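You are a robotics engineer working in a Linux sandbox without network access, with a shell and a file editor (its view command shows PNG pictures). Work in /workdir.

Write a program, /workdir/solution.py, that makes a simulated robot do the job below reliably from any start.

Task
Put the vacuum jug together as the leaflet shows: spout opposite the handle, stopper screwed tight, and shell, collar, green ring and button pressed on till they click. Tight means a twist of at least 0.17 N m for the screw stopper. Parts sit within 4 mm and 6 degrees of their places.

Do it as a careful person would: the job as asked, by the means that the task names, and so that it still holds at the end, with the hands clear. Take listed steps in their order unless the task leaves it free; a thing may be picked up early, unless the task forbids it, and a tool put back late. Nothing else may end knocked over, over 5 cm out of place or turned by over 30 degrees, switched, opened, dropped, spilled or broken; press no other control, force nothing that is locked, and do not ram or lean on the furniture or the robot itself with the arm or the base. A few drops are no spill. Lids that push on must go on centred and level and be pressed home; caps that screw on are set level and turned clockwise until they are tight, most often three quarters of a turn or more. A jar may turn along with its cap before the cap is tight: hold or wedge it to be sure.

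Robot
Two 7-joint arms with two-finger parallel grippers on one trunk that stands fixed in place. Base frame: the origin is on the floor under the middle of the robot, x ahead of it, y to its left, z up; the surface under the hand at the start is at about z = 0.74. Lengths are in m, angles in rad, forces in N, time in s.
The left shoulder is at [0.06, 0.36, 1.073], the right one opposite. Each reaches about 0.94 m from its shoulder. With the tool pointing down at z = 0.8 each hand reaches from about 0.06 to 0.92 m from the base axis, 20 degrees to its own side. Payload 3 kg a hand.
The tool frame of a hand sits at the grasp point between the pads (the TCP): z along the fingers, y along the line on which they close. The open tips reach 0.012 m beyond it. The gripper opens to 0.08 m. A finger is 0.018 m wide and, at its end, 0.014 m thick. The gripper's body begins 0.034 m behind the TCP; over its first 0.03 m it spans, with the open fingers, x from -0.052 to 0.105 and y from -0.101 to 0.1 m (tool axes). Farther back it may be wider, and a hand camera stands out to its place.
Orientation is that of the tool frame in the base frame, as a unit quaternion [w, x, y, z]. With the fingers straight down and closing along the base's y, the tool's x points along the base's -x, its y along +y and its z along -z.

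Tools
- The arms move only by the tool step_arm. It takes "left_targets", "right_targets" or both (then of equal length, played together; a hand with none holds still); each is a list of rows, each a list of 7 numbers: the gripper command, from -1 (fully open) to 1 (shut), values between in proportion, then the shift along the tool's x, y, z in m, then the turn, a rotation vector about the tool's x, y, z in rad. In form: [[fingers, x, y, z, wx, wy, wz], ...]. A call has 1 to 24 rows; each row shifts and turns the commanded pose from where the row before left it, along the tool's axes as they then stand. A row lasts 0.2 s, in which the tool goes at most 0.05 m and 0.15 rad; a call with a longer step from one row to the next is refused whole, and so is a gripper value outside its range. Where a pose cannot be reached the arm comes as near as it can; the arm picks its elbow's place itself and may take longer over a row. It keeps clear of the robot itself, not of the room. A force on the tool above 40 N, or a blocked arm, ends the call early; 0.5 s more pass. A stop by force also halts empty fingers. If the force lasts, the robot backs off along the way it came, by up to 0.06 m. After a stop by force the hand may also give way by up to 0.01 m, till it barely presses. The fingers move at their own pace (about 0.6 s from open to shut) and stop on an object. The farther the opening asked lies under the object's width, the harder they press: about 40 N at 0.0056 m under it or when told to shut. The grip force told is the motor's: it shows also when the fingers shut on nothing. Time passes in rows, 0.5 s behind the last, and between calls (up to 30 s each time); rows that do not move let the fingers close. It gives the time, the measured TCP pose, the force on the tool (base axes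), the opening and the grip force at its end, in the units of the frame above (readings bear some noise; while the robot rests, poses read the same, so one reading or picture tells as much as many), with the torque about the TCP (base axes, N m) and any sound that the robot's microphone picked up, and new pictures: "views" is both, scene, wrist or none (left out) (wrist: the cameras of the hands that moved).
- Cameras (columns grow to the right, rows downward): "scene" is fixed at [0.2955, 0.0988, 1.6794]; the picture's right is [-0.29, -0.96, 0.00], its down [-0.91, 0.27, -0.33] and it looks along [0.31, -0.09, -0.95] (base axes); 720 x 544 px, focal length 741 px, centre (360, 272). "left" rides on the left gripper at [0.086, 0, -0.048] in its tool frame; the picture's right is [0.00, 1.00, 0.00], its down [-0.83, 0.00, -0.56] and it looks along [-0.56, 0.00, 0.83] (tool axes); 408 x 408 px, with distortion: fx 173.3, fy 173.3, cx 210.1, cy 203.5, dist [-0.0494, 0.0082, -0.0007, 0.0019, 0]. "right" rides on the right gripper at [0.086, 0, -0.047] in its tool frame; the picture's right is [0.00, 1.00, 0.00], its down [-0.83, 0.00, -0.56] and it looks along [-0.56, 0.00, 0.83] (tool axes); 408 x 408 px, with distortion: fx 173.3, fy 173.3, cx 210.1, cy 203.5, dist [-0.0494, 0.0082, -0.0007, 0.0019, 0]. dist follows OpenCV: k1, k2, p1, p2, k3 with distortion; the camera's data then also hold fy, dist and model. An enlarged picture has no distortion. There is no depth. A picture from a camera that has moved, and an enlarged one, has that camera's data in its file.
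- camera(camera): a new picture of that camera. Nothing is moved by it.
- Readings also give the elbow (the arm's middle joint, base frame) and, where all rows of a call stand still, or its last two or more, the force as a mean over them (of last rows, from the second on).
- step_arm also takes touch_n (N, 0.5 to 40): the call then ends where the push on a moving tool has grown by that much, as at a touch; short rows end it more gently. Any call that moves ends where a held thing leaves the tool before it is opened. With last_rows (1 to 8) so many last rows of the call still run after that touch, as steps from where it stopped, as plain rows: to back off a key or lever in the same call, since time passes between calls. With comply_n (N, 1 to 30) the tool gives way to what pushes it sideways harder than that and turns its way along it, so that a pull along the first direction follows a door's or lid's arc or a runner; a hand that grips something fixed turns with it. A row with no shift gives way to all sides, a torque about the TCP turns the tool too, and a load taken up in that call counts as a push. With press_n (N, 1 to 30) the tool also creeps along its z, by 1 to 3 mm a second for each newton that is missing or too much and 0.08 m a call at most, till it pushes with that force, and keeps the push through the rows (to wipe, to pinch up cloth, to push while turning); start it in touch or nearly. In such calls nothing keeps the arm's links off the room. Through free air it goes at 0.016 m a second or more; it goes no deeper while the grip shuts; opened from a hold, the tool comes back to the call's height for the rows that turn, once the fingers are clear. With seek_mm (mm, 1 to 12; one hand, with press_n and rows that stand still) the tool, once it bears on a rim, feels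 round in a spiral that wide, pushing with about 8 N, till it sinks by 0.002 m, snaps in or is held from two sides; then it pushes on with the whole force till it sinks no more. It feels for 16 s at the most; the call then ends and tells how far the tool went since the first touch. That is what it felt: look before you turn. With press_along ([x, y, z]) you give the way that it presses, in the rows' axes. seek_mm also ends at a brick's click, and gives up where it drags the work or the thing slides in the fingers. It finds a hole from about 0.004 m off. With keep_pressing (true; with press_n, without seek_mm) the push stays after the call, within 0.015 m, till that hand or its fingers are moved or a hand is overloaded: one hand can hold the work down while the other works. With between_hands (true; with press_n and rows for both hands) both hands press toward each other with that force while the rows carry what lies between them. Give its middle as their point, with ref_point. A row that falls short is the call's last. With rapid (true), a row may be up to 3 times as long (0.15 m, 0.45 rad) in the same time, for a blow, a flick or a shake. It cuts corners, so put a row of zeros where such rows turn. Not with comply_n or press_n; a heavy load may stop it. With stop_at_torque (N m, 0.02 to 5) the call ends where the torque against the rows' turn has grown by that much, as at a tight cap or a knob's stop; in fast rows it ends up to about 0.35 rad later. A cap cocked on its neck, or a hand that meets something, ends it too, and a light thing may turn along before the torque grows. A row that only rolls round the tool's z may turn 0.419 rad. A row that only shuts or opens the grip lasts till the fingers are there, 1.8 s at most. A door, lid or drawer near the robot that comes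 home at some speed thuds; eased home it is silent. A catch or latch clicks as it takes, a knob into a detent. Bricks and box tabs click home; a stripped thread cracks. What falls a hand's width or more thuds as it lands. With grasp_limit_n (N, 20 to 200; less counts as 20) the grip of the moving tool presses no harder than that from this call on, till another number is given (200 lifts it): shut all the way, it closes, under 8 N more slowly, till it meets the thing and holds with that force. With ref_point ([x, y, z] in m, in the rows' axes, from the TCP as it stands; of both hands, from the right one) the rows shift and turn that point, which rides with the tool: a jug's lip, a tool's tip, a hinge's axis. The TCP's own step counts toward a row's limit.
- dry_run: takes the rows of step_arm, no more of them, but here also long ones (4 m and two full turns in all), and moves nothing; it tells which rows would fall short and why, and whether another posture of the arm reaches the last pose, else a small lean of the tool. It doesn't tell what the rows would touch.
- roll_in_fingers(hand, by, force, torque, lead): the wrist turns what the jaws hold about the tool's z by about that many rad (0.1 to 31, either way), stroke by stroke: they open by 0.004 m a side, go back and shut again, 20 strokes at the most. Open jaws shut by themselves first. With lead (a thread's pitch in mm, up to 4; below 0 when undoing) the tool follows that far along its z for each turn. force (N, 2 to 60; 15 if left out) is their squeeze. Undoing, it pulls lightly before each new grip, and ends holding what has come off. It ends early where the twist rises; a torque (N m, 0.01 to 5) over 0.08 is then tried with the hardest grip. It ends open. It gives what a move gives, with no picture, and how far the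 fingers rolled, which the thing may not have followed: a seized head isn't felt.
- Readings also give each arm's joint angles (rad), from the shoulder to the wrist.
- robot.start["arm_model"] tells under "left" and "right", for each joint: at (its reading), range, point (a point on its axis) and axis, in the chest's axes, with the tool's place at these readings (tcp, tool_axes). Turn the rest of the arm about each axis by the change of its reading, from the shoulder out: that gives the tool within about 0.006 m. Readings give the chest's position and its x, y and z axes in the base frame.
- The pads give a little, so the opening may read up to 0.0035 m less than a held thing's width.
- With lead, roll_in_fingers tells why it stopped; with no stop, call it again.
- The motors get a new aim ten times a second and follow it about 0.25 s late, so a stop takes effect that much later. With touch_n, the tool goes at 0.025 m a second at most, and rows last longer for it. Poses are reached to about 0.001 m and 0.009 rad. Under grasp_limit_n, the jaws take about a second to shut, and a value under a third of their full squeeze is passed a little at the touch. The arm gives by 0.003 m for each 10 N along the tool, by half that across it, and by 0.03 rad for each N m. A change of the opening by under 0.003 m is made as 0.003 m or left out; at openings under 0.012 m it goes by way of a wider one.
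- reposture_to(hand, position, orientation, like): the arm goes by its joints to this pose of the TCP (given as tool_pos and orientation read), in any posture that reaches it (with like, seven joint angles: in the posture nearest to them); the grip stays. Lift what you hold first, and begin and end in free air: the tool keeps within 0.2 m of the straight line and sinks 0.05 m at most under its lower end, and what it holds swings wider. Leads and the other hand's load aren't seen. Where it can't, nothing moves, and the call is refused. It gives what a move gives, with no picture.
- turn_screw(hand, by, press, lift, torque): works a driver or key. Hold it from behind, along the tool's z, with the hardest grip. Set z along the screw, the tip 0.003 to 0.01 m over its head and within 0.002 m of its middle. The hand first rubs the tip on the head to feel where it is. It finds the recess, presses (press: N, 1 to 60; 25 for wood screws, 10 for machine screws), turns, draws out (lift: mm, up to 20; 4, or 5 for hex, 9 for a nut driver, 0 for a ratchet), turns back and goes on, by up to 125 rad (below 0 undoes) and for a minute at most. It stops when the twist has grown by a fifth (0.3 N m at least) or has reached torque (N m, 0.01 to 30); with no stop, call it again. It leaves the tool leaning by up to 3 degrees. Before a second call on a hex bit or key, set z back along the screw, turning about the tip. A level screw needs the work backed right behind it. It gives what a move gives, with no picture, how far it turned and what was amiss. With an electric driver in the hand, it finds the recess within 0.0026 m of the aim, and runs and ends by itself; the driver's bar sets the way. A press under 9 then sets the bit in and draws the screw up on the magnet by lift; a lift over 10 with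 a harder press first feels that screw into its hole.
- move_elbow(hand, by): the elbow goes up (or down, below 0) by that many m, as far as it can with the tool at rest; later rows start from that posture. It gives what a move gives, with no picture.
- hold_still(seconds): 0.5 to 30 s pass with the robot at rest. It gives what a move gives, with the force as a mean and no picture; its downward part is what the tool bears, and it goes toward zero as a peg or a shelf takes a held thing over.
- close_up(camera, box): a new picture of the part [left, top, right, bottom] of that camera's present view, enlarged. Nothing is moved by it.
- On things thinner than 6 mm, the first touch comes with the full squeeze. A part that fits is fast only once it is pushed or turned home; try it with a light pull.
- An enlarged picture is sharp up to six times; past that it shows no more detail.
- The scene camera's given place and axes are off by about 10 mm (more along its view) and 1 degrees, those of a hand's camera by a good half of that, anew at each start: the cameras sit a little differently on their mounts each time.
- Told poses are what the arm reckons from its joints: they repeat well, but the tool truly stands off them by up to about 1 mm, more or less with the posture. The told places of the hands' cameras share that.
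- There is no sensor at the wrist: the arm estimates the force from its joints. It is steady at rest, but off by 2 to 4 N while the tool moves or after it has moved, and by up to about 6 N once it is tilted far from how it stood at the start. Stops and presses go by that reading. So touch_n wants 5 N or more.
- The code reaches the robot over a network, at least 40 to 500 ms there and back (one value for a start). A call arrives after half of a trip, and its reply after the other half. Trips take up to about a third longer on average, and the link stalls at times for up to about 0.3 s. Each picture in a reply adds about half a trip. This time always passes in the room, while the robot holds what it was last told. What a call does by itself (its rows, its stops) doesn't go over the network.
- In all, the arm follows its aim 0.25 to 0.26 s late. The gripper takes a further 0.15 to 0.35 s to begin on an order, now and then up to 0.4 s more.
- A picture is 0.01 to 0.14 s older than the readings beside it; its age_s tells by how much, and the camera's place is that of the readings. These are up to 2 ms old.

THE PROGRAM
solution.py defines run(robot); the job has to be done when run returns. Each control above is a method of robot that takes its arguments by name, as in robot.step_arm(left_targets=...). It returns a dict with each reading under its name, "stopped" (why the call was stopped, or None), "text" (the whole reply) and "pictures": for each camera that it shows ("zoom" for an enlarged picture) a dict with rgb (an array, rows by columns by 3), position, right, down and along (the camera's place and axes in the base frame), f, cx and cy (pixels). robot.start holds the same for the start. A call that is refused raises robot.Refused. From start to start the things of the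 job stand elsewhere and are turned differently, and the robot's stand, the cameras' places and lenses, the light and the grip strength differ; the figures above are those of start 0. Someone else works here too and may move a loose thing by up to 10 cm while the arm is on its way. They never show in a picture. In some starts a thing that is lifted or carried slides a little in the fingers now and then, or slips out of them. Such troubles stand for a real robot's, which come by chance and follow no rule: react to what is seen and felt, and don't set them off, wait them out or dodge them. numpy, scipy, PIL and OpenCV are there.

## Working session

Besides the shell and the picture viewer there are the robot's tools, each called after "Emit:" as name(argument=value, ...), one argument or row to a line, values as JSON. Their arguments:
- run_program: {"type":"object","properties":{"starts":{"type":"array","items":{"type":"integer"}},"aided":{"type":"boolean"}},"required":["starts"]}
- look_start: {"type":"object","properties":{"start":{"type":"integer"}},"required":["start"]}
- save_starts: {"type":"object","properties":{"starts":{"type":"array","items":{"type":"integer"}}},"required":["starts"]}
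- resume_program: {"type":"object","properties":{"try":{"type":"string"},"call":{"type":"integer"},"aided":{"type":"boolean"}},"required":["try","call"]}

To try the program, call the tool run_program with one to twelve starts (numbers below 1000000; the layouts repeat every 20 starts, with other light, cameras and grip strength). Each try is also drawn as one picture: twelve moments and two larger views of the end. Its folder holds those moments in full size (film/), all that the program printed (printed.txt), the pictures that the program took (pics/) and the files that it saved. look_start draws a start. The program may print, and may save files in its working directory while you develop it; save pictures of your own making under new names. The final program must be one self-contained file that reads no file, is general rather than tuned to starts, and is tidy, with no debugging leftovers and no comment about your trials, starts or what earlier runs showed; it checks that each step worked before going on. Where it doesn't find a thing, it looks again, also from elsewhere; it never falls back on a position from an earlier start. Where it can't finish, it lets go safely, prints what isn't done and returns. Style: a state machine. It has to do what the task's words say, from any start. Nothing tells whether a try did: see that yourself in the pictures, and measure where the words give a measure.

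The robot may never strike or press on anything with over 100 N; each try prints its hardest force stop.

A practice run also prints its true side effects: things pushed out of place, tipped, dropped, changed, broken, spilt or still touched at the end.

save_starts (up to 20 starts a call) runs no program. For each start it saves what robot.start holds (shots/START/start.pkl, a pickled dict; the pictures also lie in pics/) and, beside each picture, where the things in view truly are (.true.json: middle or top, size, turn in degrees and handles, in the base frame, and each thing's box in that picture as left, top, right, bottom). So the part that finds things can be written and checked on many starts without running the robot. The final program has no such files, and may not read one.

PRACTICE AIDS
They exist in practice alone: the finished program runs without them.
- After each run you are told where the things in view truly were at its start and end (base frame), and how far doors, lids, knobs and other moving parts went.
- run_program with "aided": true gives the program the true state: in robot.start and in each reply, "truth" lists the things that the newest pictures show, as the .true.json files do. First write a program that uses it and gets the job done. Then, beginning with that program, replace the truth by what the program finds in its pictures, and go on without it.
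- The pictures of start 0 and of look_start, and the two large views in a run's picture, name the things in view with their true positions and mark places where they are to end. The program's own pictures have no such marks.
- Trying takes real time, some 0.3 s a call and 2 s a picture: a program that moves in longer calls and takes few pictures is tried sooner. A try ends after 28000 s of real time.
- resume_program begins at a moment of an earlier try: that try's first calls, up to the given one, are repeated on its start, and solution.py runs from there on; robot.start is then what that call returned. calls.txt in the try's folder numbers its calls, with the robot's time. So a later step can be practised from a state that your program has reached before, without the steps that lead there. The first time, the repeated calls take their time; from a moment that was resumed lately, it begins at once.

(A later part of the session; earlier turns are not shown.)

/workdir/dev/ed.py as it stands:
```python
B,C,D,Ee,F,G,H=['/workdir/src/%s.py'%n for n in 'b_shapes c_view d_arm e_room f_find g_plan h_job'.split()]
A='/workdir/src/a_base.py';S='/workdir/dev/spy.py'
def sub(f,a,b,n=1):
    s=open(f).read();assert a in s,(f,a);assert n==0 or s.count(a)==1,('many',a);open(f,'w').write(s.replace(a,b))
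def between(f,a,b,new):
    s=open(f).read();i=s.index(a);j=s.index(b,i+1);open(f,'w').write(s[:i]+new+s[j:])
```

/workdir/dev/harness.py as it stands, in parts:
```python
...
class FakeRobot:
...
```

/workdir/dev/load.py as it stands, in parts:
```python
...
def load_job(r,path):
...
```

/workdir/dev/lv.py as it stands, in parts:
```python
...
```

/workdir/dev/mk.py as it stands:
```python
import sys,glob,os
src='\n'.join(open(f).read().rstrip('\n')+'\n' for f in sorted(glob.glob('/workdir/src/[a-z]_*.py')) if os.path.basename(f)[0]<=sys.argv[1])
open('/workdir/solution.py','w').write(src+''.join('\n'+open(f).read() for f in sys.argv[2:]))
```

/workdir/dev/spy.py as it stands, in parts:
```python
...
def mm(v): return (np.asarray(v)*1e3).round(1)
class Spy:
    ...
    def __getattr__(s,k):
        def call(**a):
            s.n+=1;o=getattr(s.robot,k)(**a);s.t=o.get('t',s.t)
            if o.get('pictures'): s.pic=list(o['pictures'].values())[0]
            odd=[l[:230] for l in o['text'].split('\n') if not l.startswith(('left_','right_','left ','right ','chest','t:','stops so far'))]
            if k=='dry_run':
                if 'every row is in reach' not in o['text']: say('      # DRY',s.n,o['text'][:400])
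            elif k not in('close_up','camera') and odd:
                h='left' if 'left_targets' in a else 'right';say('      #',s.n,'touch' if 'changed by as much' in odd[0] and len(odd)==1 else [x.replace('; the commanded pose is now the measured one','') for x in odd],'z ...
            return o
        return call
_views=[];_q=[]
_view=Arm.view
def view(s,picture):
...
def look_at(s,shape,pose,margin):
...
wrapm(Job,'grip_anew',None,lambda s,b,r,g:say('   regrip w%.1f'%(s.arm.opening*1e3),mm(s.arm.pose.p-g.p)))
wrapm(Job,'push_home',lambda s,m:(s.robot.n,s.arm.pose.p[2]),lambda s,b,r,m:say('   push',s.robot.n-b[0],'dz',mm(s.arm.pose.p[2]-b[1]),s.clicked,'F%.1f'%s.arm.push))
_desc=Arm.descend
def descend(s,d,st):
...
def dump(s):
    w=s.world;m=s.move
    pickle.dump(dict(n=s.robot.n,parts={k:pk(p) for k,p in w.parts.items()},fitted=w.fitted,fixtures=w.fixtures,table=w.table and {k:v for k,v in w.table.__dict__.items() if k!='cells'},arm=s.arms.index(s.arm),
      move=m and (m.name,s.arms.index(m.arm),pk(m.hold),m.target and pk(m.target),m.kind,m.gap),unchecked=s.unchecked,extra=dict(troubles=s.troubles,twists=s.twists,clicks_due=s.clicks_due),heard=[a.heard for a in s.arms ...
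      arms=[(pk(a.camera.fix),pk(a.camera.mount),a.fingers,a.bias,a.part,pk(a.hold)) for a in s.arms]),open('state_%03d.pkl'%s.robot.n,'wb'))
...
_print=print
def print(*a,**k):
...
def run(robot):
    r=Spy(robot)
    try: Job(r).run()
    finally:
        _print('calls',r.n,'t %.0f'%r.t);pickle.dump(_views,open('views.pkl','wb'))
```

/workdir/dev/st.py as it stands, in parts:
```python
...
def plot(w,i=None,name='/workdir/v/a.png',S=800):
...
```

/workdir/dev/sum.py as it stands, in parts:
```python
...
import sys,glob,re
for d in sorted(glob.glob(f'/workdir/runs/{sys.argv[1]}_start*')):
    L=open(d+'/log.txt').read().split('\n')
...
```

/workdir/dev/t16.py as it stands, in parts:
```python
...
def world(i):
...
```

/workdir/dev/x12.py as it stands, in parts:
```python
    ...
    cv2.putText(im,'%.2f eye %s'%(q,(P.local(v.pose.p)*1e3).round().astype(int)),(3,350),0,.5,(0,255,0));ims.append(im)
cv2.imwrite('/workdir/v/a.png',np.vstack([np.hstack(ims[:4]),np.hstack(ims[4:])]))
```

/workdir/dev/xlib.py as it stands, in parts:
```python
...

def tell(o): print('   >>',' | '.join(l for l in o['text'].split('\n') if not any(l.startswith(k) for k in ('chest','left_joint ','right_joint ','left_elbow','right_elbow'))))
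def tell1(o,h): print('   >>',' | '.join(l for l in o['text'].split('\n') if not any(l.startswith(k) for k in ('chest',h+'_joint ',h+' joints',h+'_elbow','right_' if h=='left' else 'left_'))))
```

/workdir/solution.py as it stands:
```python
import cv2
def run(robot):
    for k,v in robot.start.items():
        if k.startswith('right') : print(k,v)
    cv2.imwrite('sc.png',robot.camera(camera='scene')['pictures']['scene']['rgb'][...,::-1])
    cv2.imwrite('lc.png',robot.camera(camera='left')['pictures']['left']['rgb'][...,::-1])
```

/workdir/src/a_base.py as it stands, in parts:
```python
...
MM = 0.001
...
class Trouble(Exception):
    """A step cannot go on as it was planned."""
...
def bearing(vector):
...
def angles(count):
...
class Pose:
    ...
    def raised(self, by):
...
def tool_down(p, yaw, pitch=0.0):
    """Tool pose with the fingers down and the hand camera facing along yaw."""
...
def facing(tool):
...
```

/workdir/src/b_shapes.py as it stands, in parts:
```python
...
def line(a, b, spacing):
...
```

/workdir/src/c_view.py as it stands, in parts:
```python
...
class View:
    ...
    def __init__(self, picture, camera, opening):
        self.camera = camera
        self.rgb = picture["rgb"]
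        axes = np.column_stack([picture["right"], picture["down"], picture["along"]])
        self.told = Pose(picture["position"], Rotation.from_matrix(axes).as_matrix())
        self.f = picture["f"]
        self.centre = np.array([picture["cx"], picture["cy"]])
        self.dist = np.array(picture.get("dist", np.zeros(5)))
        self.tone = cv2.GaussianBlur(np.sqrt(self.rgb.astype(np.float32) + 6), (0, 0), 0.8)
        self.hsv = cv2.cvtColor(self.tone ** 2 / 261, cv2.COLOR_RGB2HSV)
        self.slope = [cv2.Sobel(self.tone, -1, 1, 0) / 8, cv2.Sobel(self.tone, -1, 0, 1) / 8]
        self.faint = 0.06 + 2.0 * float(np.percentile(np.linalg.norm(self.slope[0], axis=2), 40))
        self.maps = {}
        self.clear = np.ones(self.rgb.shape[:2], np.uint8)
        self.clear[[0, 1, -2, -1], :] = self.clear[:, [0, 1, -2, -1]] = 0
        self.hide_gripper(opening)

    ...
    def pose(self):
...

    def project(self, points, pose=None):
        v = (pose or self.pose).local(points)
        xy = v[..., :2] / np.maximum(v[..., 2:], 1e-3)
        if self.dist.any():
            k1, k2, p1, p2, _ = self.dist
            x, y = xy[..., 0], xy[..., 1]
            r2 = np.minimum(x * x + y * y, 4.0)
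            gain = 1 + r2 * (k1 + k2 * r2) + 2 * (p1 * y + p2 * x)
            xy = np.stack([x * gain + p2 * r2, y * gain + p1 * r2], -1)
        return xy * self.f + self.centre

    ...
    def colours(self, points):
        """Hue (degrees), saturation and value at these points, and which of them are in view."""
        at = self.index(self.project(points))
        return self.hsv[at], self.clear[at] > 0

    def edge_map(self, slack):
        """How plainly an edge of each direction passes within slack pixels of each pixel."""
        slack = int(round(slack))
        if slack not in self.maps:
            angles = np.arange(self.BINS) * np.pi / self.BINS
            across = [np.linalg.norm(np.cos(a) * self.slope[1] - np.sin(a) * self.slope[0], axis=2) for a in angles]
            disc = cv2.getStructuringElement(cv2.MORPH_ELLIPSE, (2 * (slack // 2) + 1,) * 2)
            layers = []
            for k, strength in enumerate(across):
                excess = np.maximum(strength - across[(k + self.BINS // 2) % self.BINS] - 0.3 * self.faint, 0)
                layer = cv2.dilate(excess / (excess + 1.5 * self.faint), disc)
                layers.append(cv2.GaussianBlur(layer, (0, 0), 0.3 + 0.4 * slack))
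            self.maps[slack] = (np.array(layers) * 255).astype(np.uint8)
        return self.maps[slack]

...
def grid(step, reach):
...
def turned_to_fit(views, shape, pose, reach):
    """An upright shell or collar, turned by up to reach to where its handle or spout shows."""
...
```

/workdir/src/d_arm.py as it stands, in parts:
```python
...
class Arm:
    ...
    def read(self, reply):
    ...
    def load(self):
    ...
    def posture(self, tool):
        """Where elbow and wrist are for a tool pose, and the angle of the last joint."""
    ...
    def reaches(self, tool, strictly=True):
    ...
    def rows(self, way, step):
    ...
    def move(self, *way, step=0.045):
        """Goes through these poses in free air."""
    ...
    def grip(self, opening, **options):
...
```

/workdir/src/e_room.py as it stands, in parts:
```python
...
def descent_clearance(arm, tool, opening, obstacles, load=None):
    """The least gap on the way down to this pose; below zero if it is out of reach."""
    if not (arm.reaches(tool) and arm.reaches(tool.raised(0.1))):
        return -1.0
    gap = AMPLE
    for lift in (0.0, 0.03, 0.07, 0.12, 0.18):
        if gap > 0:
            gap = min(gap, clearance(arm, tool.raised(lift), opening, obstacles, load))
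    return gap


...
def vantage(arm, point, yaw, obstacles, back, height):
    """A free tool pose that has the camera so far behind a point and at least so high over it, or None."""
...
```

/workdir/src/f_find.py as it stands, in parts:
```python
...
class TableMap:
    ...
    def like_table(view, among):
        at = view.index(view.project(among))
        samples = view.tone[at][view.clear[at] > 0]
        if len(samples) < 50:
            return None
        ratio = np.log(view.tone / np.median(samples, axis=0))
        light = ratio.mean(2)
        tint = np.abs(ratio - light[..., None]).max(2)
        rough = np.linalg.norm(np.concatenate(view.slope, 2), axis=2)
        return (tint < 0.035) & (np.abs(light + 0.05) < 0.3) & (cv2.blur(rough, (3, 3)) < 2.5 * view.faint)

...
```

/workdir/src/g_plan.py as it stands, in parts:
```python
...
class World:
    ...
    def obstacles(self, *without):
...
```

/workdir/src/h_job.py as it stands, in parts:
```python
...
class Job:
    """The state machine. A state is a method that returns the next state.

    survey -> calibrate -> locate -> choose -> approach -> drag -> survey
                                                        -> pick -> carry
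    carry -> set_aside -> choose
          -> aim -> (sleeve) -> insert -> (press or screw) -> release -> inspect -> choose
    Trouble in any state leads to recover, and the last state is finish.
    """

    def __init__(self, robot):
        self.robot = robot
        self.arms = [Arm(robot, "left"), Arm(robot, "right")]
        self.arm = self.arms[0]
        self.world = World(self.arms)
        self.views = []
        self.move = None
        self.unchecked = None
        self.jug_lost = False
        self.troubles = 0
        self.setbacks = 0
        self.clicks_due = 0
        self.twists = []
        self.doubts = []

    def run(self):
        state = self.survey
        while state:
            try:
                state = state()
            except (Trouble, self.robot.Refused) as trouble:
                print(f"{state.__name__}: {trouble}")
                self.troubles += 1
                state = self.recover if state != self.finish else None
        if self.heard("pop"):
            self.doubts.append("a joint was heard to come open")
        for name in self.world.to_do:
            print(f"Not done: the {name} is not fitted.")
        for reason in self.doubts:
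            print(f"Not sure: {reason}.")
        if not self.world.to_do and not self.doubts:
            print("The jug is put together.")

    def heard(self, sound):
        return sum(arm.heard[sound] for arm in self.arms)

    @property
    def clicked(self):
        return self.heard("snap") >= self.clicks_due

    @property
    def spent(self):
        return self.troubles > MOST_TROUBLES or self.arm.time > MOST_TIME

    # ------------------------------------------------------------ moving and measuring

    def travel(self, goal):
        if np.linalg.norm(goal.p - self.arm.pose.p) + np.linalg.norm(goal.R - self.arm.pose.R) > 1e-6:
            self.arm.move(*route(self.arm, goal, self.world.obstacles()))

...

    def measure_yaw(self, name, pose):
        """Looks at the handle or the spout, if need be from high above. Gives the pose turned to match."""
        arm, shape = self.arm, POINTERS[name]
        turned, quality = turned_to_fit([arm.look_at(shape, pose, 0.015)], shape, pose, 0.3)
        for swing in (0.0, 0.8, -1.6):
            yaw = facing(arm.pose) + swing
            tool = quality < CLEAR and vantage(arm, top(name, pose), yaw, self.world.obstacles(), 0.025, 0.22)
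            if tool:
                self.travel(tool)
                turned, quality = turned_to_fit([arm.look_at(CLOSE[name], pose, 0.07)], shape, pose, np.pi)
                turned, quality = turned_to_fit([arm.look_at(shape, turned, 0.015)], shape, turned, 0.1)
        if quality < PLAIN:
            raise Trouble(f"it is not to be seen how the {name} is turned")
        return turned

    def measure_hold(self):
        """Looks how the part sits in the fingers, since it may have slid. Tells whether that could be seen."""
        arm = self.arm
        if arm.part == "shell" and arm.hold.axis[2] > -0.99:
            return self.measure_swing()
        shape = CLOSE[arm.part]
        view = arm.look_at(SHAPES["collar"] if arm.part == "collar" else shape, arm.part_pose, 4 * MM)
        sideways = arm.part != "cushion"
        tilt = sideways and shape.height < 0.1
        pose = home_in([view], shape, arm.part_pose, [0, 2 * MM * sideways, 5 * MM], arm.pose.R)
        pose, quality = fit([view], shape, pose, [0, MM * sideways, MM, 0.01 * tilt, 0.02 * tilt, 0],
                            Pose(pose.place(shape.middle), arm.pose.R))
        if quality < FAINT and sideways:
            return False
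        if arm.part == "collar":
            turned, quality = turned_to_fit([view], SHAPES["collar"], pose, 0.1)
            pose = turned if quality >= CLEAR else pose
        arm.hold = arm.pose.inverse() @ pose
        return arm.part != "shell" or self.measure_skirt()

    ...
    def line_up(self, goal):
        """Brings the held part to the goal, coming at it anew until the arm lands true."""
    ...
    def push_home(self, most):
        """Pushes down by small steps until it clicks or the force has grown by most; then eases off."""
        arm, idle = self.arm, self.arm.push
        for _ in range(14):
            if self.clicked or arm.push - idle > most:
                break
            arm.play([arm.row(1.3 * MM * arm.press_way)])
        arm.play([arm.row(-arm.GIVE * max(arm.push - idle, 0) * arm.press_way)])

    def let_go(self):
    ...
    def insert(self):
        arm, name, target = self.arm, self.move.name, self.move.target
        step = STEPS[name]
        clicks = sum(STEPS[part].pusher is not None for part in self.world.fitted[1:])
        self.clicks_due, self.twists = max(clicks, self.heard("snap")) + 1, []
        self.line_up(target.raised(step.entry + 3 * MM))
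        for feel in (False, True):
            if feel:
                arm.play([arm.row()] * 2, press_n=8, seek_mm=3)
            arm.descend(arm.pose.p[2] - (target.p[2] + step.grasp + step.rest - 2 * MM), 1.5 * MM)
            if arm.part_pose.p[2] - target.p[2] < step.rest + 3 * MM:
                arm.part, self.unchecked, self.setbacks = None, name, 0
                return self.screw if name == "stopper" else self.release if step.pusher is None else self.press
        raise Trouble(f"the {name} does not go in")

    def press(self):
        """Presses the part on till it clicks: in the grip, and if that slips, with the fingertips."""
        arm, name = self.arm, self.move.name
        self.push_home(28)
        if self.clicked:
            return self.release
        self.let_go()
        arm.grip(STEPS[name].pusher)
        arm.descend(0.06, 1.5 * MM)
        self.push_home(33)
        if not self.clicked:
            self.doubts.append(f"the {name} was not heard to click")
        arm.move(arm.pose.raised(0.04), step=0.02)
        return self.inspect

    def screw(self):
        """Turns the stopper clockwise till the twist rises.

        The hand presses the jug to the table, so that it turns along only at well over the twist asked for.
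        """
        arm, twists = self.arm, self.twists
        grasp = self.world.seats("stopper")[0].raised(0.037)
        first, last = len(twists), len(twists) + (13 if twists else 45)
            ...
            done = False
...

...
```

```bash
cd /workdir; cat > /tmp/e.py <<'E'
import sys;sys.path.insert(0,'dev')
from ed import *
sub(C,'''        self.rgb = picture["rgb"]
''','')
between(C,"        self.tone = cv2.GaussianBlur(","        self.clear[[0, 1",'''        self.tone = cv2.GaussianBlur(np.sqrt(picture["rgb"].astype(np.float32) + 6), (0, 0), 0.8)
        self.faint = 0.06 + 2.0 * float(np.percentile(np.linalg.norm(self.slopes()[0], axis=2), 40))
        self.maps = {}
        self.clear = np.ones(self.tone.shape[:2], np.uint8)
''')
sub(C,'''    def project(self, points''','''    def slopes(self):
        return cv2.Sobel(self.tone, -1, 1, 0) / 8, cv2.Sobel(self.tone, -1, 0, 1) / 8

    def project(self, points''')
sub(C,"return self.hsv[at], self.clear[at] > 0","return cv2.cvtColor(self.tone[at][None] ** 2 / 261, cv2.COLOR_RGB2HSV)[0], self.clear[at] > 0")
between(C,"            angles = np.arange(self.BINS)","            disc =",'''            right, down = self.slopes()
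            across = [np.linalg.norm(float(np.cos(a)) * down - float(np.sin(a)) * right, axis=2) for a in angles(self.BINS) / 2]
''')
sub(C,'''                layers.append(cv2.GaussianBlur(layer, (0, 0), 0.3 + 0.4 * slack))
            self.maps[slack] = (np.array(layers) * 255).astype(np.uint8)''','''                layers.append((255 * cv2.GaussianBlur(layer, (0, 0), 0.3 + 0.4 * slack)).astype(np.uint8))
            self.maps[slack] = np.array(layers)''')
sub(F,"np.concatenate(view.slope, 2)","np.concatenate(view.slopes(), 2)")
sub(Ee,"arm.reaches(tool.raised(0.1))):","arm.reaches(tool.raised(np.clip(1.1 - tool.p[2], 0, 0.1)))):")
between(H,"    def measure_yaw(","    def measure_hold(",'''    def measure_yaw(self, name, pose):
        """Looks at the handle or the spout, if need be from high above. Gives the pose turned to match."""
        arm, shape, yaw = self.arm, POINTERS[name], facing(self.arm.pose)
        found = [turned_to_fit([arm.look_at(shape, pose, 0.015)], shape, pose, 0.3)]
        for (back, height), swing in itertools.product([(0.025, 0.22), (0.045, 0.15)], (0.0, 0.8, -0.8, 1.8, -1.8)):
            if found[-1][1] >= CLEAR or len(found) > 4:
                break
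            tool = vantage(arm, top(name, pose), yaw + swing, self.world.obstacles(), back, height)
            if tool:
                self.travel(tool)
                turned, _ = turned_to_fit([arm.look_at(CLOSE[name], pose, 0.07)], shape, pose, np.pi)
                found.append(turned_to_fit([arm.look_at(shape, turned, 0.015)], shape, turned, 0.1))
        turned, quality = max(found, key=lambda match: match[1])
        if quality < PLAIN:
            raise Trouble(f"it is not to be seen how the {name} is turned")
        return turned

''')
between(H,"    def heard(self","    @property\n    def spent",'''    @property
    def latched(self):
        """How many joints have clicked and not come open again, by what was heard."""
        return sum(arm.heard["snap"] - arm.heard["pop"] for arm in self.arms)

''')
sub(H,'''        if self.heard("pop"):
            self.doubts.append("a joint was heard to come open")
''','''        if self.latched < sum(STEPS[name].pusher is not None for name in self.world.fitted[1:]):
            self.doubts.append("a joint was not heard to click, or has come open")
''')
between(H,"        clicks = sum(STEPS[part]","        self.line_up(",'''        self.latched_before, self.twists = self.latched, []
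''')
sub(H,"self.clicks_due = 0","self.latched_before = 0")
sub(H,"if self.clicked or arm.push","if self.latched > self.latched_before or arm.push")
sub(H,"max(arm.push - idle, 0) * arm.press_way","max(arm.push - idle - 3, 0) * arm.press_way")
between(H,"        self.push_home(28)","    def screw(",'''        self.push_home(28)
        self.let_go()
        if self.latched <= self.latched_before:
            arm.grip(STEPS[name].pusher)
            arm.descend(0.06, 1.5 * MM)
            self.push_home(33)
            arm.move(arm.pose.raised(0.04), step=0.02)
        return self.inspect

''')
sub(H,"-> (press or screw) -> release -> inspect","-> press, release or screw and release -> inspect")
sub(S,"s.clicked,","s.latched-s.latched_before,");sub(S,"clicks_due=s.clicks_due","latched_before=s.latched_before")
sub(S,"            if o.get('pictures'):","            for h in ('left','right'):\n                if k!='dry_run' and (h+'_targets' in a or a.get('hand')==h): _joints.append((s.n,h,o[h+'_tool_pos'],o[h+'_orientation'],o[h+'_elbow'],o[h+'_joint angles']))\n            if o.get('pictures'):")
sub(S,"_views=[];_q=[]","_views=[];_q=[];_joints=[]")
sub(S,"_print('calls',r.n,'t %.0f'%r.t);","import resource;_print('calls',r.n,'MB',resource.getrusage(0).ru_maxrss>>10);pickle.dump(_joints,open('joints.pkl','wb'));")
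E
python3 /tmp/e.py; python3 dev/mk.py h dev/spy.py; python3 -c "import solution"; grep -n "\.rgb\|\.slope\b\|\.hsv" dev/lv.py dev/harness.py | head -5; python3 - <<'E'
import pickle
s=pickle.load(open('/workdir/shots/0/start.pkl','rb'))
for h in('left','right'):
    m=s['arm_model'][h]
    print(h,{k:v for k,v in m.items() if k!='joints'} if isinstance(m,dict) else '')
    for j in (m['joints'] if 'joints' in m else []): print(j)
E
```

```text
dev/lv.py:8:    v=getview(e);k=size/v.rgb.shape[0];img=cv2.resize(v.rgb[:,:,::-1],None,fx=k,fy=k,interpolation=cv2.INTER_CUBIC)
dev/harness.py:22:    if img is None: img=cv2.resize(view.rgb[:,:,::-1],None,fx=k,fy=k,interpolation=cv2.INTER_CUBIC)
left {'at': [0.10367, 0.05253, 0.08046, 2.12162, -0.00506, 0.96813, 0.18762], 'range': [[-2.86234, 2.86234], [-1.72788, 1.72788], [-2.86234, 2.86234], [0.10472, 3.03687], [-2.86234, 2.86234], [-0.57596, 3.12414], [-3.64774, 2.07694]], 'point': [[0.06, 0.36, 0.0], [0.06, 0.36, 0.0], [0.0765, 0.3583, 0.3156], [0.1575, 0.3432, 0.3113], [0.5143, 0.2761, 0.1614], [0.5143, 0.2761, 0.1614], [0.6007, 0.2598, 0.0543]], 'axis': [[0.0, 0.0, -1.0], [0.1035, 0.9946, 0.0], [-0.0522, 0.0054, -0.9986], [0.183, 0.9831, -0.0042], [-0.8092, 0.1531, 0.5672], [0.1859, 0.9826, 0.0], [0.0005, -0.0001, 1.0]], 'slides': [False, False, False, False, False, False, False], 'tcp': [0.6006, 0.2598, -0.0457], 'tool_axes': [[-1.0, -0.0007, 0.0005], [-0.0007, 1.0, 0.0001], [-0.0005, 0.0001, -1.0]]}
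right {'at': [0.22777, -0.24138, 0.13806, 2.37853, 0.03927, 1.00269, 0.34278], 'range': [[-2.86234, 2.86234], [-1.72788, 1.72788], [-2.86234, 2.86234], [0.10472, 3.03687], [-2.86234, 2.86234], [-0.57596, 3.12414], [-3.64774, 2.07694]], 'point': [[0.06, -0.36, 0.0], [0.06, -0.36, 0.0], [-0.0136, -0.3771, 0.3068], [0.0611, -0.3481, 0.3264], [0.4069, -0.222, 0.1892], [0.4069, -0.222, 0.1892], [0.4898, -0.1926, 0.0822]], 'axis': [[0.0, 0.0, 1.0], [-0.2259, 0.9742, 0.0], [-0.2329, -0.054, 0.971], [-0.3539, 0.9347, -0.0329], [0.7944, 0.2818, -0.5381], [-0.3342, 0.9425, 0.0002], [-0.0002, 0.0001, -1.0]], 'slides': [False, False, False, False, False, False, False], 'tcp': [0.4898, -0.1926, -0.0178], 'tool_axes': [[-1.0, 0.0021, 0.0002], [0.0021, 1.0, 0.0001], [-0.0002, 0.0001, -1.0]]}
```

Emit:
run_program(
  starts=[108,98,86],
)

```text
start 108: the program ran to its end; ended at 1109 s after 635 calls; force stops 0; side effects: none; picture: runs/048_start108/film.png
truly, at the start (base frame, m): jug foot middle [0.579, 0.049, 0.757], turned 173.0 degrees; liner cushion middle [0.498, -0.193, 0.748], turned 66.0 degrees; mirrored flask liner middle [0.654, 0.285, 0.822], turned 95.0 degrees; neck seal middle [0.531, -0.068, 0.747], turned 39.0 degrees; tea leaf basket middle [0.376, -0.241, 0.781], turned -76.0 degrees; steel jug shell middle [0.387, 0.301, 0.781], turned -81.0 degrees; spout collar middle [0.395, -0.062, 0.763], turned -29.0 degrees; screw stopper middle [0.569, 0.183, 0.762], turned -82.0 degrees; marker ring middle [0.649, -0.131, 0.745], turned -4.0 degrees; pouring button middle [0.309, -0.067, 0.751], turned 24.0 degrees; oval serving board middle [0.618, -0.46, 0.832], turned -90.0 degrees; oval serving board middle [0.676, -0.46, 0.832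], turned -90.0 degrees; oval serving board middle [0.734, -0.46, 0.832], turned -90.0 degrees; oval serving board middle [0.792, -0.46, 0.832], turned -90.0 degrees; board holder middle [0.704, -0.46, 0.777], turned -90.0 degrees; jug leaflet middle [0.842, -0.066, 0.873], turned -85.0 degrees
truly, at the end (base frame, m): jug foot middle [0.576, 0.046, 0.757], turned 150.0 degrees; steel jug shell middle [0.557, 0.061, 0.84], turned -38.0 degrees; spout collar middle [0.584, 0.04, 0.934], turned -37.0 degrees; screw stopper middle [0.576, 0.046, 0.96], turned -85.0 degrees; marker ring middle [0.576, 0.046, 0.98], turned -179.0 degrees; pouring button middle [0.576, 0.046, 0.984], turned 4.0 degrees; oval serving board middle [0.618, -0.46, 0.832], turned -90.0 degrees
pick: the liner has left the fingers
pick: the shell has left the fingers
insert: the basket does not go in
insert: the basket does not go in
insert: the basket does not go in
aim: the ring has left the fingers
The jug is put together.
calls 635 MB 389

start 98: the program ran to its end; ended at 806 s after 535 calls; force stops 0; side effects: none; picture: runs/048_start98/film.png
truly, at the start (base frame, m): jug foot middle [0.46, -0.024, 0.757], turned 168.0 degrees; liner cushion middle [0.428, -0.173, 0.748], turned 87.0 degrees; mirrored flask liner middle [0.499, 0.178, 0.822], turned -17.0 degrees; neck seal middle [0.555, -0.284, 0.747], turned 174.0 degrees; tea leaf basket middle [0.361, -0.205, 0.781], turned 11.0 degrees; steel jug shell middle [0.355, 0.203, 0.781], turned 174.0 degrees; spout collar middle [0.535, -0.162, 0.763], turned 125.0 degrees; screw stopper middle [0.299, 0.056, 0.762], turned 26.0 degrees; marker ring middle [0.331, -0.285, 0.745], turned -70.0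 degrees; pouring button middle [0.252, -0.238, 0.751], turned -41.0 degrees; oval serving board middle [0.568, -0.56, 0.832], turned -90.0 degrees; oval serving board middle [0.626, -0.56, 0.832], turned -90.0 degrees; oval serving board middle [0.684, -0.56, 0.832], turned -90.0 degrees; jug leaflet middle [0.821, -0.071, 0.873], turned -82.0 degrees; board holder middle [0.654, -0.56, 0.777], turned -90.0 degrees; oval serving board middle [0.742, -0.56, 0.832], turned -90.0 degrees
truly, at the end (base frame, m): jug foot middle [0.46, -0.022, 0.757], turned 104.0 degrees; liner cushion middle [0.46, -0.022, 0.753], turned 83.0 degrees; mirrored flask liner middle [0.461, -0.022, 0.843], turned -104.0 degrees; neck seal middle [0.461, -0.022, 0.926], turned 91.0 degrees; tea leaf basket middle [0.461, -0.022, 0.924], turned -33.0 degrees; steel jug shell middle [0.485, -0.02, 0.84], turned -177.0 degrees; spout collar middle [0.45, -0.022, 0.934], turned -176.0 degrees; screw stopper middle [0.46, -0.022, 0.96], turned -37.0 degrees; marker ring middle [0.46, -0.022, 0.98], turned -50.0 degrees; pouring button middle [0.46, -0.022, 0.984], turned 100.0 degrees; oval serving board middle [0.568, -0.56, 0.832], turned -90.0 degrees; oval serving board middle [0.626, -0.56, 0.832], turned -90.0 degrees; oval serving board middle [0.684, -0.56, 0.832], turned -90.0 degrees
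approach: the liner is no longer where it was
The jug is put together.
calls 535 MB 391

start 86: the program ran to its end; ended at 908 s after 481 calls; force stops 0; side effects: none; picture: runs/048_start86/film.png
truly, at the start (base frame, m): jug foot middle [0.61, 0.05, 0.757], turned -64.0 degrees; liner cushion middle [0.751, -0.043, 0.748], turned -40.0 degrees; mirrored flask liner middle [0.652, 0.24, 0.822], turned 75.0 degrees; neck seal middle [0.429, 0.039, 0.747], turned -102.0 degrees; tea leaf basket middle [0.598, -0.243, 0.781], turned -118.0 degrees; steel jug shell middle [0.486, 0.23, 0.781], turned 161.0 degrees; spout collar middle [0.422, -0.082, 0.763], turned -68.0 degrees; screw stopper middle [0.516, -0.223, 0.762], turned -95.0 degrees; marker ring middle [0.716, -0.126, 0.745], turned 154.0 degrees; pouring button middle [0.626, -0.182, 0.751], turned -119.0 degrees; oval serving board middle [0.718, -0.46, 0.832], turned -90.0 degrees; oval serving board middle [0.776, -0.46, 0.832], turned -90.0 degrees; jug leaflet middle [0.909, -0.035, 0.873], turned -91.0 degrees
truly, at the end (base frame, m): jug foot middle [0.61, 0.051, 0.757], turned -87.0 degrees; steel jug shell middle [0.618, 0.075, 0.84], turned -107.0 degrees; spout collar middle [0.607, 0.042, 0.934], turned -107.0 degrees; screw stopper middle [0.61, 0.051, 0.96], turned -99.0 degrees; marker ring middle [0.61, 0.051, 0.98], turned -166.0 degrees; pouring button middle [0.61, 0.051, 0.984], turned -99.0 degrees
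approach: something is in the way over the ring
The jug is put together.
calls 481 MB 380
```

```bash
cd /workdir; sed -i 's/v\.rgb/v.raw/g; s/view\.rgb/view.raw/g' dev/lv.py dev/harness.py; grep -n "def getview" -A7 dev/*.py | cut -c1-220; python3 dev/sum.py 048 14 | cut -c1-200; grep -A16 "^aim.*basket" runs/048_start108/log.txt | head -42 | cut -c1-230
```

```text
dev/lv.py:5:def getview(e):
dev/lv.py-6-    p=dict(e['pic']);p['rgb']=cv2.imdecode(p['rgb'],1);return View(p,LogCam(e),e['opening'])
dev/lv.py-7-def draw(e,size=500,over=True):
dev/lv.py-8-    v=getview(e);k=size/v.raw.shape[0];img=cv2.resize(v.raw[:,:,::-1],None,fx=k,fy=k,interpolation=cv2.INTER_CUBIC)
dev/lv.py-9-    if over and 'name' in e: overlay(v,SHAPES[e['name']],Pose(*e['pose']),img,k=k,apart=12)
dev/lv.py-10-    return img
dev/lv.py-11-if __name__=='__main__':
dev/lv.py-12-    V=views(sys.argv[1]);ims=[]
048_start108 finish c634 t1104 shelL@ cushR lineL lineL shelL~ shelL shelL sealR collR baskR baskR stopL ringR ringL~ ringL buttR
       c109 pick: the liner has left the fingers
       c189 pick: the shell has left the fingers
       seek:basket
       c350 insert: the basket does not go in
       seek:basket
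       c362 insert: the basket does not go in
       seek:basket
       c376 insert: the basket does not go in
       aim:525 ['heard: thud', 'stopped in row 12 (right hand): the held thing left the tool'] z290.1 F-1.9 w0.0
       c524 aim: the ring has left the fingers
048_start86 finish c480 t901 cushR lineL shelL~ shelL sealL collR baskR stopR ringR ringR buttR
       approach:396 ['the right forearm leant on something, up to 38 N', 'hardest press of base, trunk or arm so far: 38 N'] z
       approach:397 ['the right forearm leant on something, up to 46 N', 'hardest press of base, trunk or arm so far: 46 N', '
       c389 approach: something is in the way over the ring
       recover:398 ['the right forearm leant on something, up to 6 N', 'hardest press of base, trunk or arm so far: 46 N'] z2
       recover:399 ['the right forearm leant on something, up to 6 N', 'hardest press of base, trunk or arm so far: 46 N'] z2
       recover:400 ['the right forearm leant on something, up to 6 N', 'hardest press of base, trunk or arm so far: 46 N'] z1
048_start98 finish c534 t801 baskR~ buttL~ cushR lineL lineL shelL~ shelL sealR collR baskR stopL ringL buttR
       c129 approach: the liner is no longer where it was
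aim c346 t620 basket right fits gap 30 lean 0.01
   measure collar [-0.5  0.1 -1. ] z169.0 tilt 0.000 q 0.75 0.78 0.72 0.75 0.79 v123
insert c350 t627
   hold [-0.   0.1  0. ] [-0.7 -0.6  0. ] w6.7 q 0.87 v124
   lined [ 0.2  0.  -0.1] [-1.   1.6]
      # 353 touch z278.1 F-0.6 w6.7
      # 354 touch z277.8 F-0.3 w6.7
   descend 76.2 short 46.9 F-0.3
      # 355 ['the right tool went since the first touch: [0.0013, 0.0002, -0.0025]'] z274.6 F7.6 w6.7
      # 356 touch z274.9 F0.7 w6.7
   descend 43.7 short 44.0 F0.7
!! insert: the basket does not go in
recover c356 t655
carry c357 t656
aim c358 t656 basket right fits gap 30 lean 0.01
   measure collar [-0.7 -1.  -0.7] z169.3 tilt 0.000 q 0.77 0.78 0.70 0.74 0.78 v126
insert c362 t662
   hold [ 0.   0.1 -1.5] [6.1 9.4 0. ] w6.7 q 0.41 v127
   hold [ 0.  -0.   0.1] [1.1 4.1 0. ] w6.7 q 0.41 v128
   lined [-0.2  0.2 -0.9] [4.6 4.7]
      # 367 touch z275.3 F-2.0 w6.7
      # 368 touch z275.3 F-1.2 w6.7
   descend 74.0 short 44.8 F-1.2
      # 369 ['the right tool went since the first touch: [0.0014, 0.0005, -0.0026]'] z272.5 F8.5 w7.0
      # 370 touch z272.9 F1.9 w7.0
   descend 42.0 short 42.4 F1.9
!! insert: the basket does not go in
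recover c370 t692
carry c371 t693
aim c372 t693 basket right fits gap 30 lean 0.01
   measure collar [-0.8 -1.1 -0.8] z169.2 tilt 0.000 q 0.77 0.77 0.64 0.75 0.77 v130
insert c376 t698
   hold [ 0.  -0.1 -2.5] [ 3.  -0.9  0. ] w7.0 q 0.39 v131
   hold [-0.  -0.   0.4] [ 0.1  5.  -0. ] w7.0 q 0.38 v132
   lined [-0.1  0.  -0.3] [0.7 3.7]
      # 381 touch z273.8 F-0.4 w7.0
      # 382 touch z273.7 F1.4 w7.0
   descend 72.6 short 43.0 F1.4
      # 383 ['the right tool went since the first touch: [0.0002, -0.0006, -0.0019]'] z271.6 F7.2 w7.2
      # 384 touch z267.6 F2.8 w7.2
      # 385 touch z267.5 F0.9 w7.2
   descend 40.9 short 36.8 F0.9
```

```bash
cd /workdir/dev; cat > x15.py <<'E'
from harness import *
import matplotlib;matplotlib.use('Agg');import matplotlib.pyplot as plt
r=FakeRobot(0);A={h:Arm(r,h) for h in('left','right')}
ds=sorted(glob.glob(f'/workdir/runs/{sys.argv[1]}_start*'));fig,ax=plt.subplots(len(ds),2,figsize=(16,3.2*len(ds)),squeeze=False)
for d,row in zip(ds,ax):
    J=pickle.load(open(d+'/joints.pkl','rb'))
    for h,a in zip(A,row):
        K=[j for j in J if j[1]==h];dev=[]
        for n,_,p,(w,x,y,z),e,q in K:
            dev.append(np.linalg.norm(A[h].posture(Pose(p,Rotation.from_quat([x,y,z,w]).as_matrix()))[0]-e))
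        n=[j[0] for j in K];Q=np.array([j[5] for j in K])
        for i in (0,1,2,4): a.plot(n,Q[:,i],'.-',ms=2,lw=.6,label='q%d'%(i+1))
        a.plot(n,np.array(dev)*10,'k.-',ms=2,label='dev dm');a.grid();a.set_title(d[-8:]+h)
ax[0,0].legend();plt.tight_layout();plt.savefig('/workdir/v/a.png',dpi=80)
E
python3 x15.py 048
```

```text
Traceback (most recent call last):
  File "/workdir/dev/x15.py", line 2, in <module>
    import matplotlib;matplotlib.use('Agg');import matplotlib.pyplot as plt
    ^^^^^^^^^^^^^^^^^
ModuleNotFoundError: No module named 'matplotlib'
```

```bash
cd /workdir/dev; sed -i "s/p\['rgb'\]=cv2.imdecode(p\['rgb'\],1);return View(p,LogCam(e),e\['opening'\])/p['rgb']=cv2.imdecode(p['rgb'],1);v=View(p,LogCam(e),e['opening']);v.raw=p['rgb'];return v/" lv.py
cat > x15.py <<'E'
from harness import *
r=FakeRobot(0);A={h:Arm(r,h) for h in('left','right')}
ds=sorted(glob.glob(f'/workdir/runs/{sys.argv[1]}_start*'));rows=[]
for d in ds:
    J=pickle.load(open(d+'/joints.pkl','rb'));row=[]
    for h in A:
        K=[j for j in J if j[1]==h];dev=[];im=np.full((240,660,3),255,np.uint8)
        for n,_,p,(w,x,y,z),e,q in K:
            dev.append(np.linalg.norm(A[h].posture(Pose(p,Rotation.from_quat([x,y,z,w]).as_matrix()))[0]-e))
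        n=np.array([j[0] for j in K]);Q=np.array([j[5] for j in K])
        for y in range(-3,4): cv2.line(im,(0,120-38*y),(660,120-38*y),(215,215,215),1)
        for v,c in ((Q[:,0],(0,0,255)),(Q[:,1],(0,170,0)),(Q[:,2],(255,0,0)),(np.array(dev)*10,(0,0,0))): cv2.polylines(im,[np.c_[n,120-38*v].astype(np.int32)],False,c,1,cv2.LINE_AA)
        cv2.putText(im,d[-8:]+h,(5,15),0,.5,(0,0,0));row.append(im)
    rows.append(np.hstack(row))
cv2.imwrite('/workdir/v/b.png',np.vstack(rows))
E
python3 x15.py 048; python3 lv.py 048_start108 122 123 124 125 127 2>&1 | tail -2
```

```text
(no output)
```

View /workdir/v/b.png

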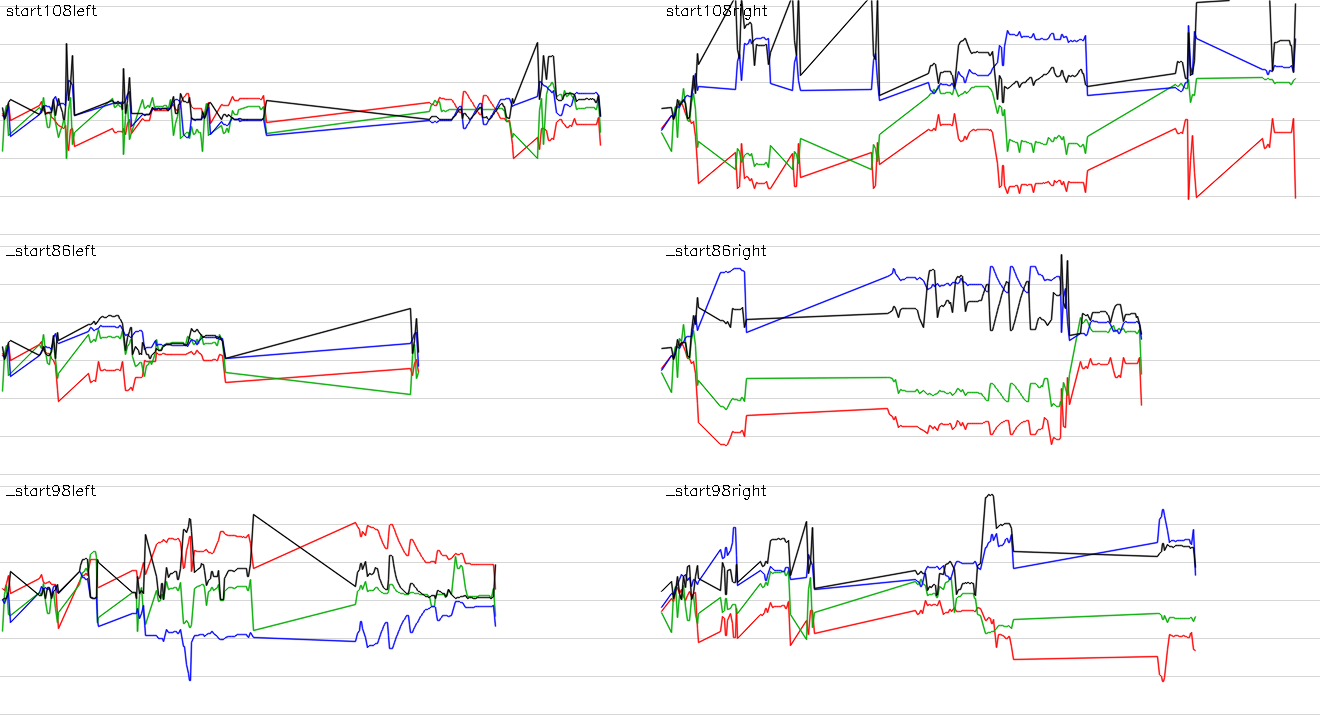

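View /workdir/v/a.png

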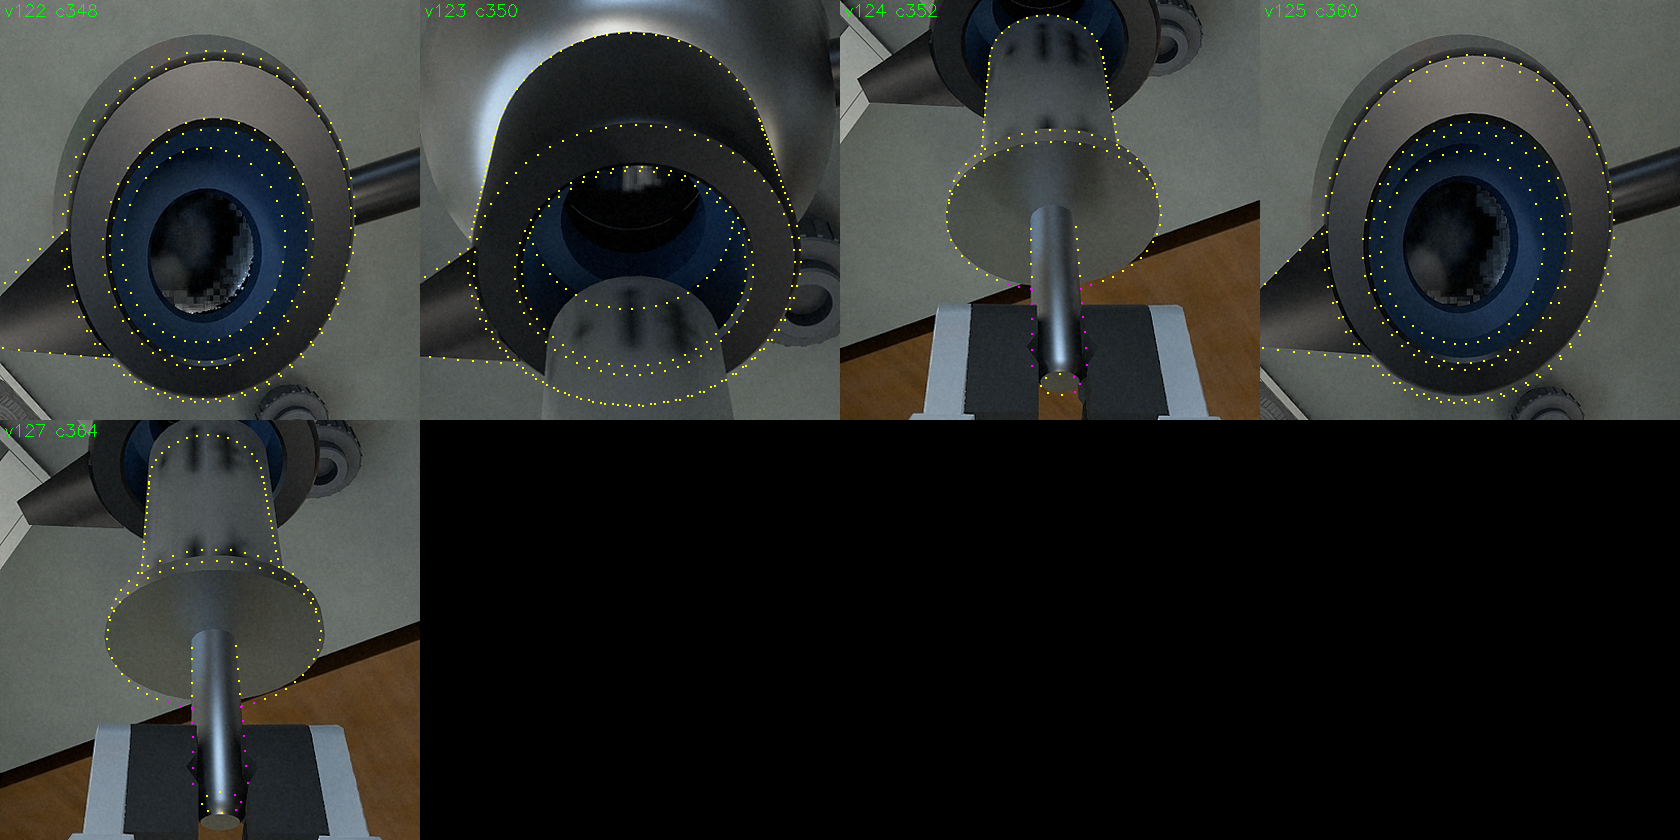

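```bash
cd /workdir; cat > dev/x1.py <<'E'
def run(robot):
    r=Spy(robot);j=load_job(r,'/workdir/runs/046_start88/state_426.pkl');arm=j.arm=j.arms[1]
    def st(tag,o=None):
        o=o or robot.hold_still(seconds=.5);arm.read(o)
        print(tag,'t%.1f'%o['t'],mm(arm.pose.p),'dev',mm(np.array(o['right_elbow'])-arm.posture(arm.pose)[0]),np.round(o['right_joint angles'],2),[l[:200] for l in o['text'].split('\n') if not l.startswith(('left','right_','right j','chest','t:'))])
    def el(by=.3):
        try: st('elbow',robot.move_elbow(hand='right',by=by))
        except robot.Refused as e: print('refused',e)
    st('start');j.travel(tool_down([.6,-.15,1.05],facing(arm.pose)));st('up');el();el()
    x,y,z,w=Rotation.from_matrix(arm.pose.R).as_quat()
    b=bearing(arm.pose.p-arm.shoulder)
    st('repo',robot.reposture_to(hand='right',position=(arm.pose.p-arm.bias).tolist(),orientation=[w,x,y,z],like=[b,.3,0,1.8,0,1.,float(arm.posture(arm.pose)[2])]));el()
    for p,yaw in (([.6,-.15,1.05],1.5),([.6,-.15,1.05],-.5),([.45,-.6,1.2],-.5),([.3,-.1,1.0],2.),([.65,-.13,.9],.7)):
        j.travel(tool_down(p,yaw));st('go');el()
E
python3 dev/mk.py h dev/spy.py dev/load.py dev/x1.py; ls runs/046_start88/state_42*
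```

```text
runs/046_start88/state_426.pkl
```

Emit:
resume_program(
  try="046_start88",
  call=426,
)

```text
start 88: the program ran to its end; ended at 682 s after 25 calls; force stops 0; side effects: none; picture: runs/049_start88/film.png
truly, at the start (base frame, m): jug foot middle [0.579, 0.048, 0.757], turned 173.0 degrees; liner cushion middle [0.498, -0.193, 0.748], turned 66.0 degrees; mirrored flask liner middle [0.654, 0.284, 0.822], turned 95.0 degrees; neck seal middle [0.531, -0.069, 0.747], turned 39.0 degrees; tea leaf basket middle [0.376, -0.241, 0.781], turned -76.0 degrees; steel jug shell middle [0.387, 0.301, 0.781], turned -81.0 degrees; spout collar middle [0.395, -0.062, 0.763], turned -29.0 degrees; screw stopper middle [0.569, 0.183, 0.762], turned -82.0 degrees; marker ring middle [0.649, -0.131, 0.745], turned -4.0 degrees; pouring button middle [0.309, -0.067, 0.751], turned 24.0 degrees; oval serving board middle [0.618, -0.46, 0.832], turned -90.0 degrees; oval serving board middle [0.676, -0.46, 0.832], turned -90.0 degrees; oval serving board middle [0.734, -0.46, 0.832], turned -90.0 degrees; oval serving board middle [0.792, -0.46, 0.832], turned -90.0 degrees; jug leaflet middle [0.842, -0.066, 0.873], turned -85.0 degrees; board holder middle [0.704, -0.46, 0.777], turned -90.0 degrees
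truly, at the end (base frame, m): jug foot middle [0.578, 0.049, 0.757], turned 109.0 degrees; steel jug shell middle [0.57, 0.072, 0.84], turned -72.0 degrees; spout collar middle [0.581, 0.039, 0.934], turned -72.0 degrees; screw stopper middle [0.578, 0.049, 0.96], turned -126.0 degrees; marker ring middle [0.649, -0.131, 0.745], turned -4.0 degrees; pouring button middle [0.309, -0.067, 0.751], turned 24.0 degrees; jug leaflet middle [0.842, -0.066, 0.873], turned -85.0 degrees; oval serving board middle [0.676, -0.46, 0.832], turned -90.0 degrees; oval serving board middle [0.734, -0.46, 0.832], turned -90.0 degrees; oval serving board middle [0.792, -0.46, 0.832], turned -90.0 degrees
start t638.0 [ 449.6 -600.1 1196.8] dev [ 92.6 106.5 -30.9] [-1.66 -0.56  0.87  2.07  0.43  1.48 -0.42] []
up t642.9 [ 601.3 -150.9 1049.7] dev [ -46.4  204.5 -100.2] [-1.49 -0.88  1.53  1.91  0.9   1.39  0.28] []
elbow t644.7 [ 601.8 -151.5 1049.4] dev [-17.5  51.3  -6.2] [-1.78 -0.23  2.09  1.97  0.23  1.07  0.71] ['right hand out of reach, approached as far as the arm can: row 1']
elbow t645.5 [ 601.7 -151.1 1049.4] dev [-17.9  52.3  -6.1] [-1.78 -0.23  2.09  1.97  0.23  1.07  0.71] ['right hand out of reach, approached as far as the arm can: row 1']
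repo t650.1 [ 601.6 -151.  1049.3] dev [-1.   3.  -0.1] [ 0.47  0.12 -0.1   1.97  0.02  1.05  0.86] []
elbow t651.0 [ 601.6 -151.1 1049.4] dev [-0.8  3.2 -0.2] [ 0.47  0.12 -0.1   1.97  0.02  1.05  0.86] ['right hand out of reach, approached as far as the arm can: row 1']
go t656.4 [ 600.6 -150.  1049.5] dev [ 0.8 -0.6 -0.5] [ 0.35  0.12  0.02  1.98  0.    1.04 -1.13] []
elbow t657.3 [ 600.6 -150.  1049.5] dev [ 0.8 -0.6 -0.5] [ 0.35  0.12  0.02  1.98  0.    1.04 -1.13] ['right hand out of reach, approached as far as the arm can: row 1']
go t662.8 [ 600.1 -149.9 1049.5] dev [-0.4  2.2  0.3] [ 0.43  0.11 -0.06  1.98  0.    1.04  0.87] []
elbow t663.7 [ 600.1 -149.9 1049.5] dev [-0.4  2.2  0.3] [ 0.43  0.11 -0.06  1.98  0.    1.04  0.87] ['right hand out of reach, approached as far as the arm can: row 1']
go t668.6 [ 450.6 -600.1 1199.3] dev [-32.4 -65.7  -7.8] [ 0.16 -0.4  -0.59  2.07 -0.22  1.41  0.14] []
elbow t669.8 [ 450.5 -600.1 1199.1] dev [-21.1 -40.1  -2.8] [-0.08 -0.35 -0.4   2.08 -0.13  1.4   0.07] ['right hand out of reach, approached as far as the arm can: row 1']
go t676.0 [ 297.9 -100.9  999.6] dev [ 6.8 -4.8 -0.3] [ 0.88 -0.52 -0.05  2.78 -0.04  0.87 -1.15] []
elbow t676.9 [ 297.9 -100.9  999.6] dev [ 6.8 -4.8 -0.3] [ 0.88 -0.52 -0.05  2.78 -0.04  0.87 -1.15] ['right hand out of reach, approached as far as the arm can: row 1']
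go t681.4 [ 649.7 -129.6  899. ] dev [-11.4  29.6  -2.8] [ 0.61  0.48 -0.26  1.89  0.17  0.8  -0.44] []
elbow t682.3 [ 649.7 -129.7  899. ] dev [-11.5  29.5  -2.7] [ 0.61  0.48 -0.26  1.89  0.17  0.8  -0.44] ['right hand out of reach, approached as far as the arm can: row 1']
```

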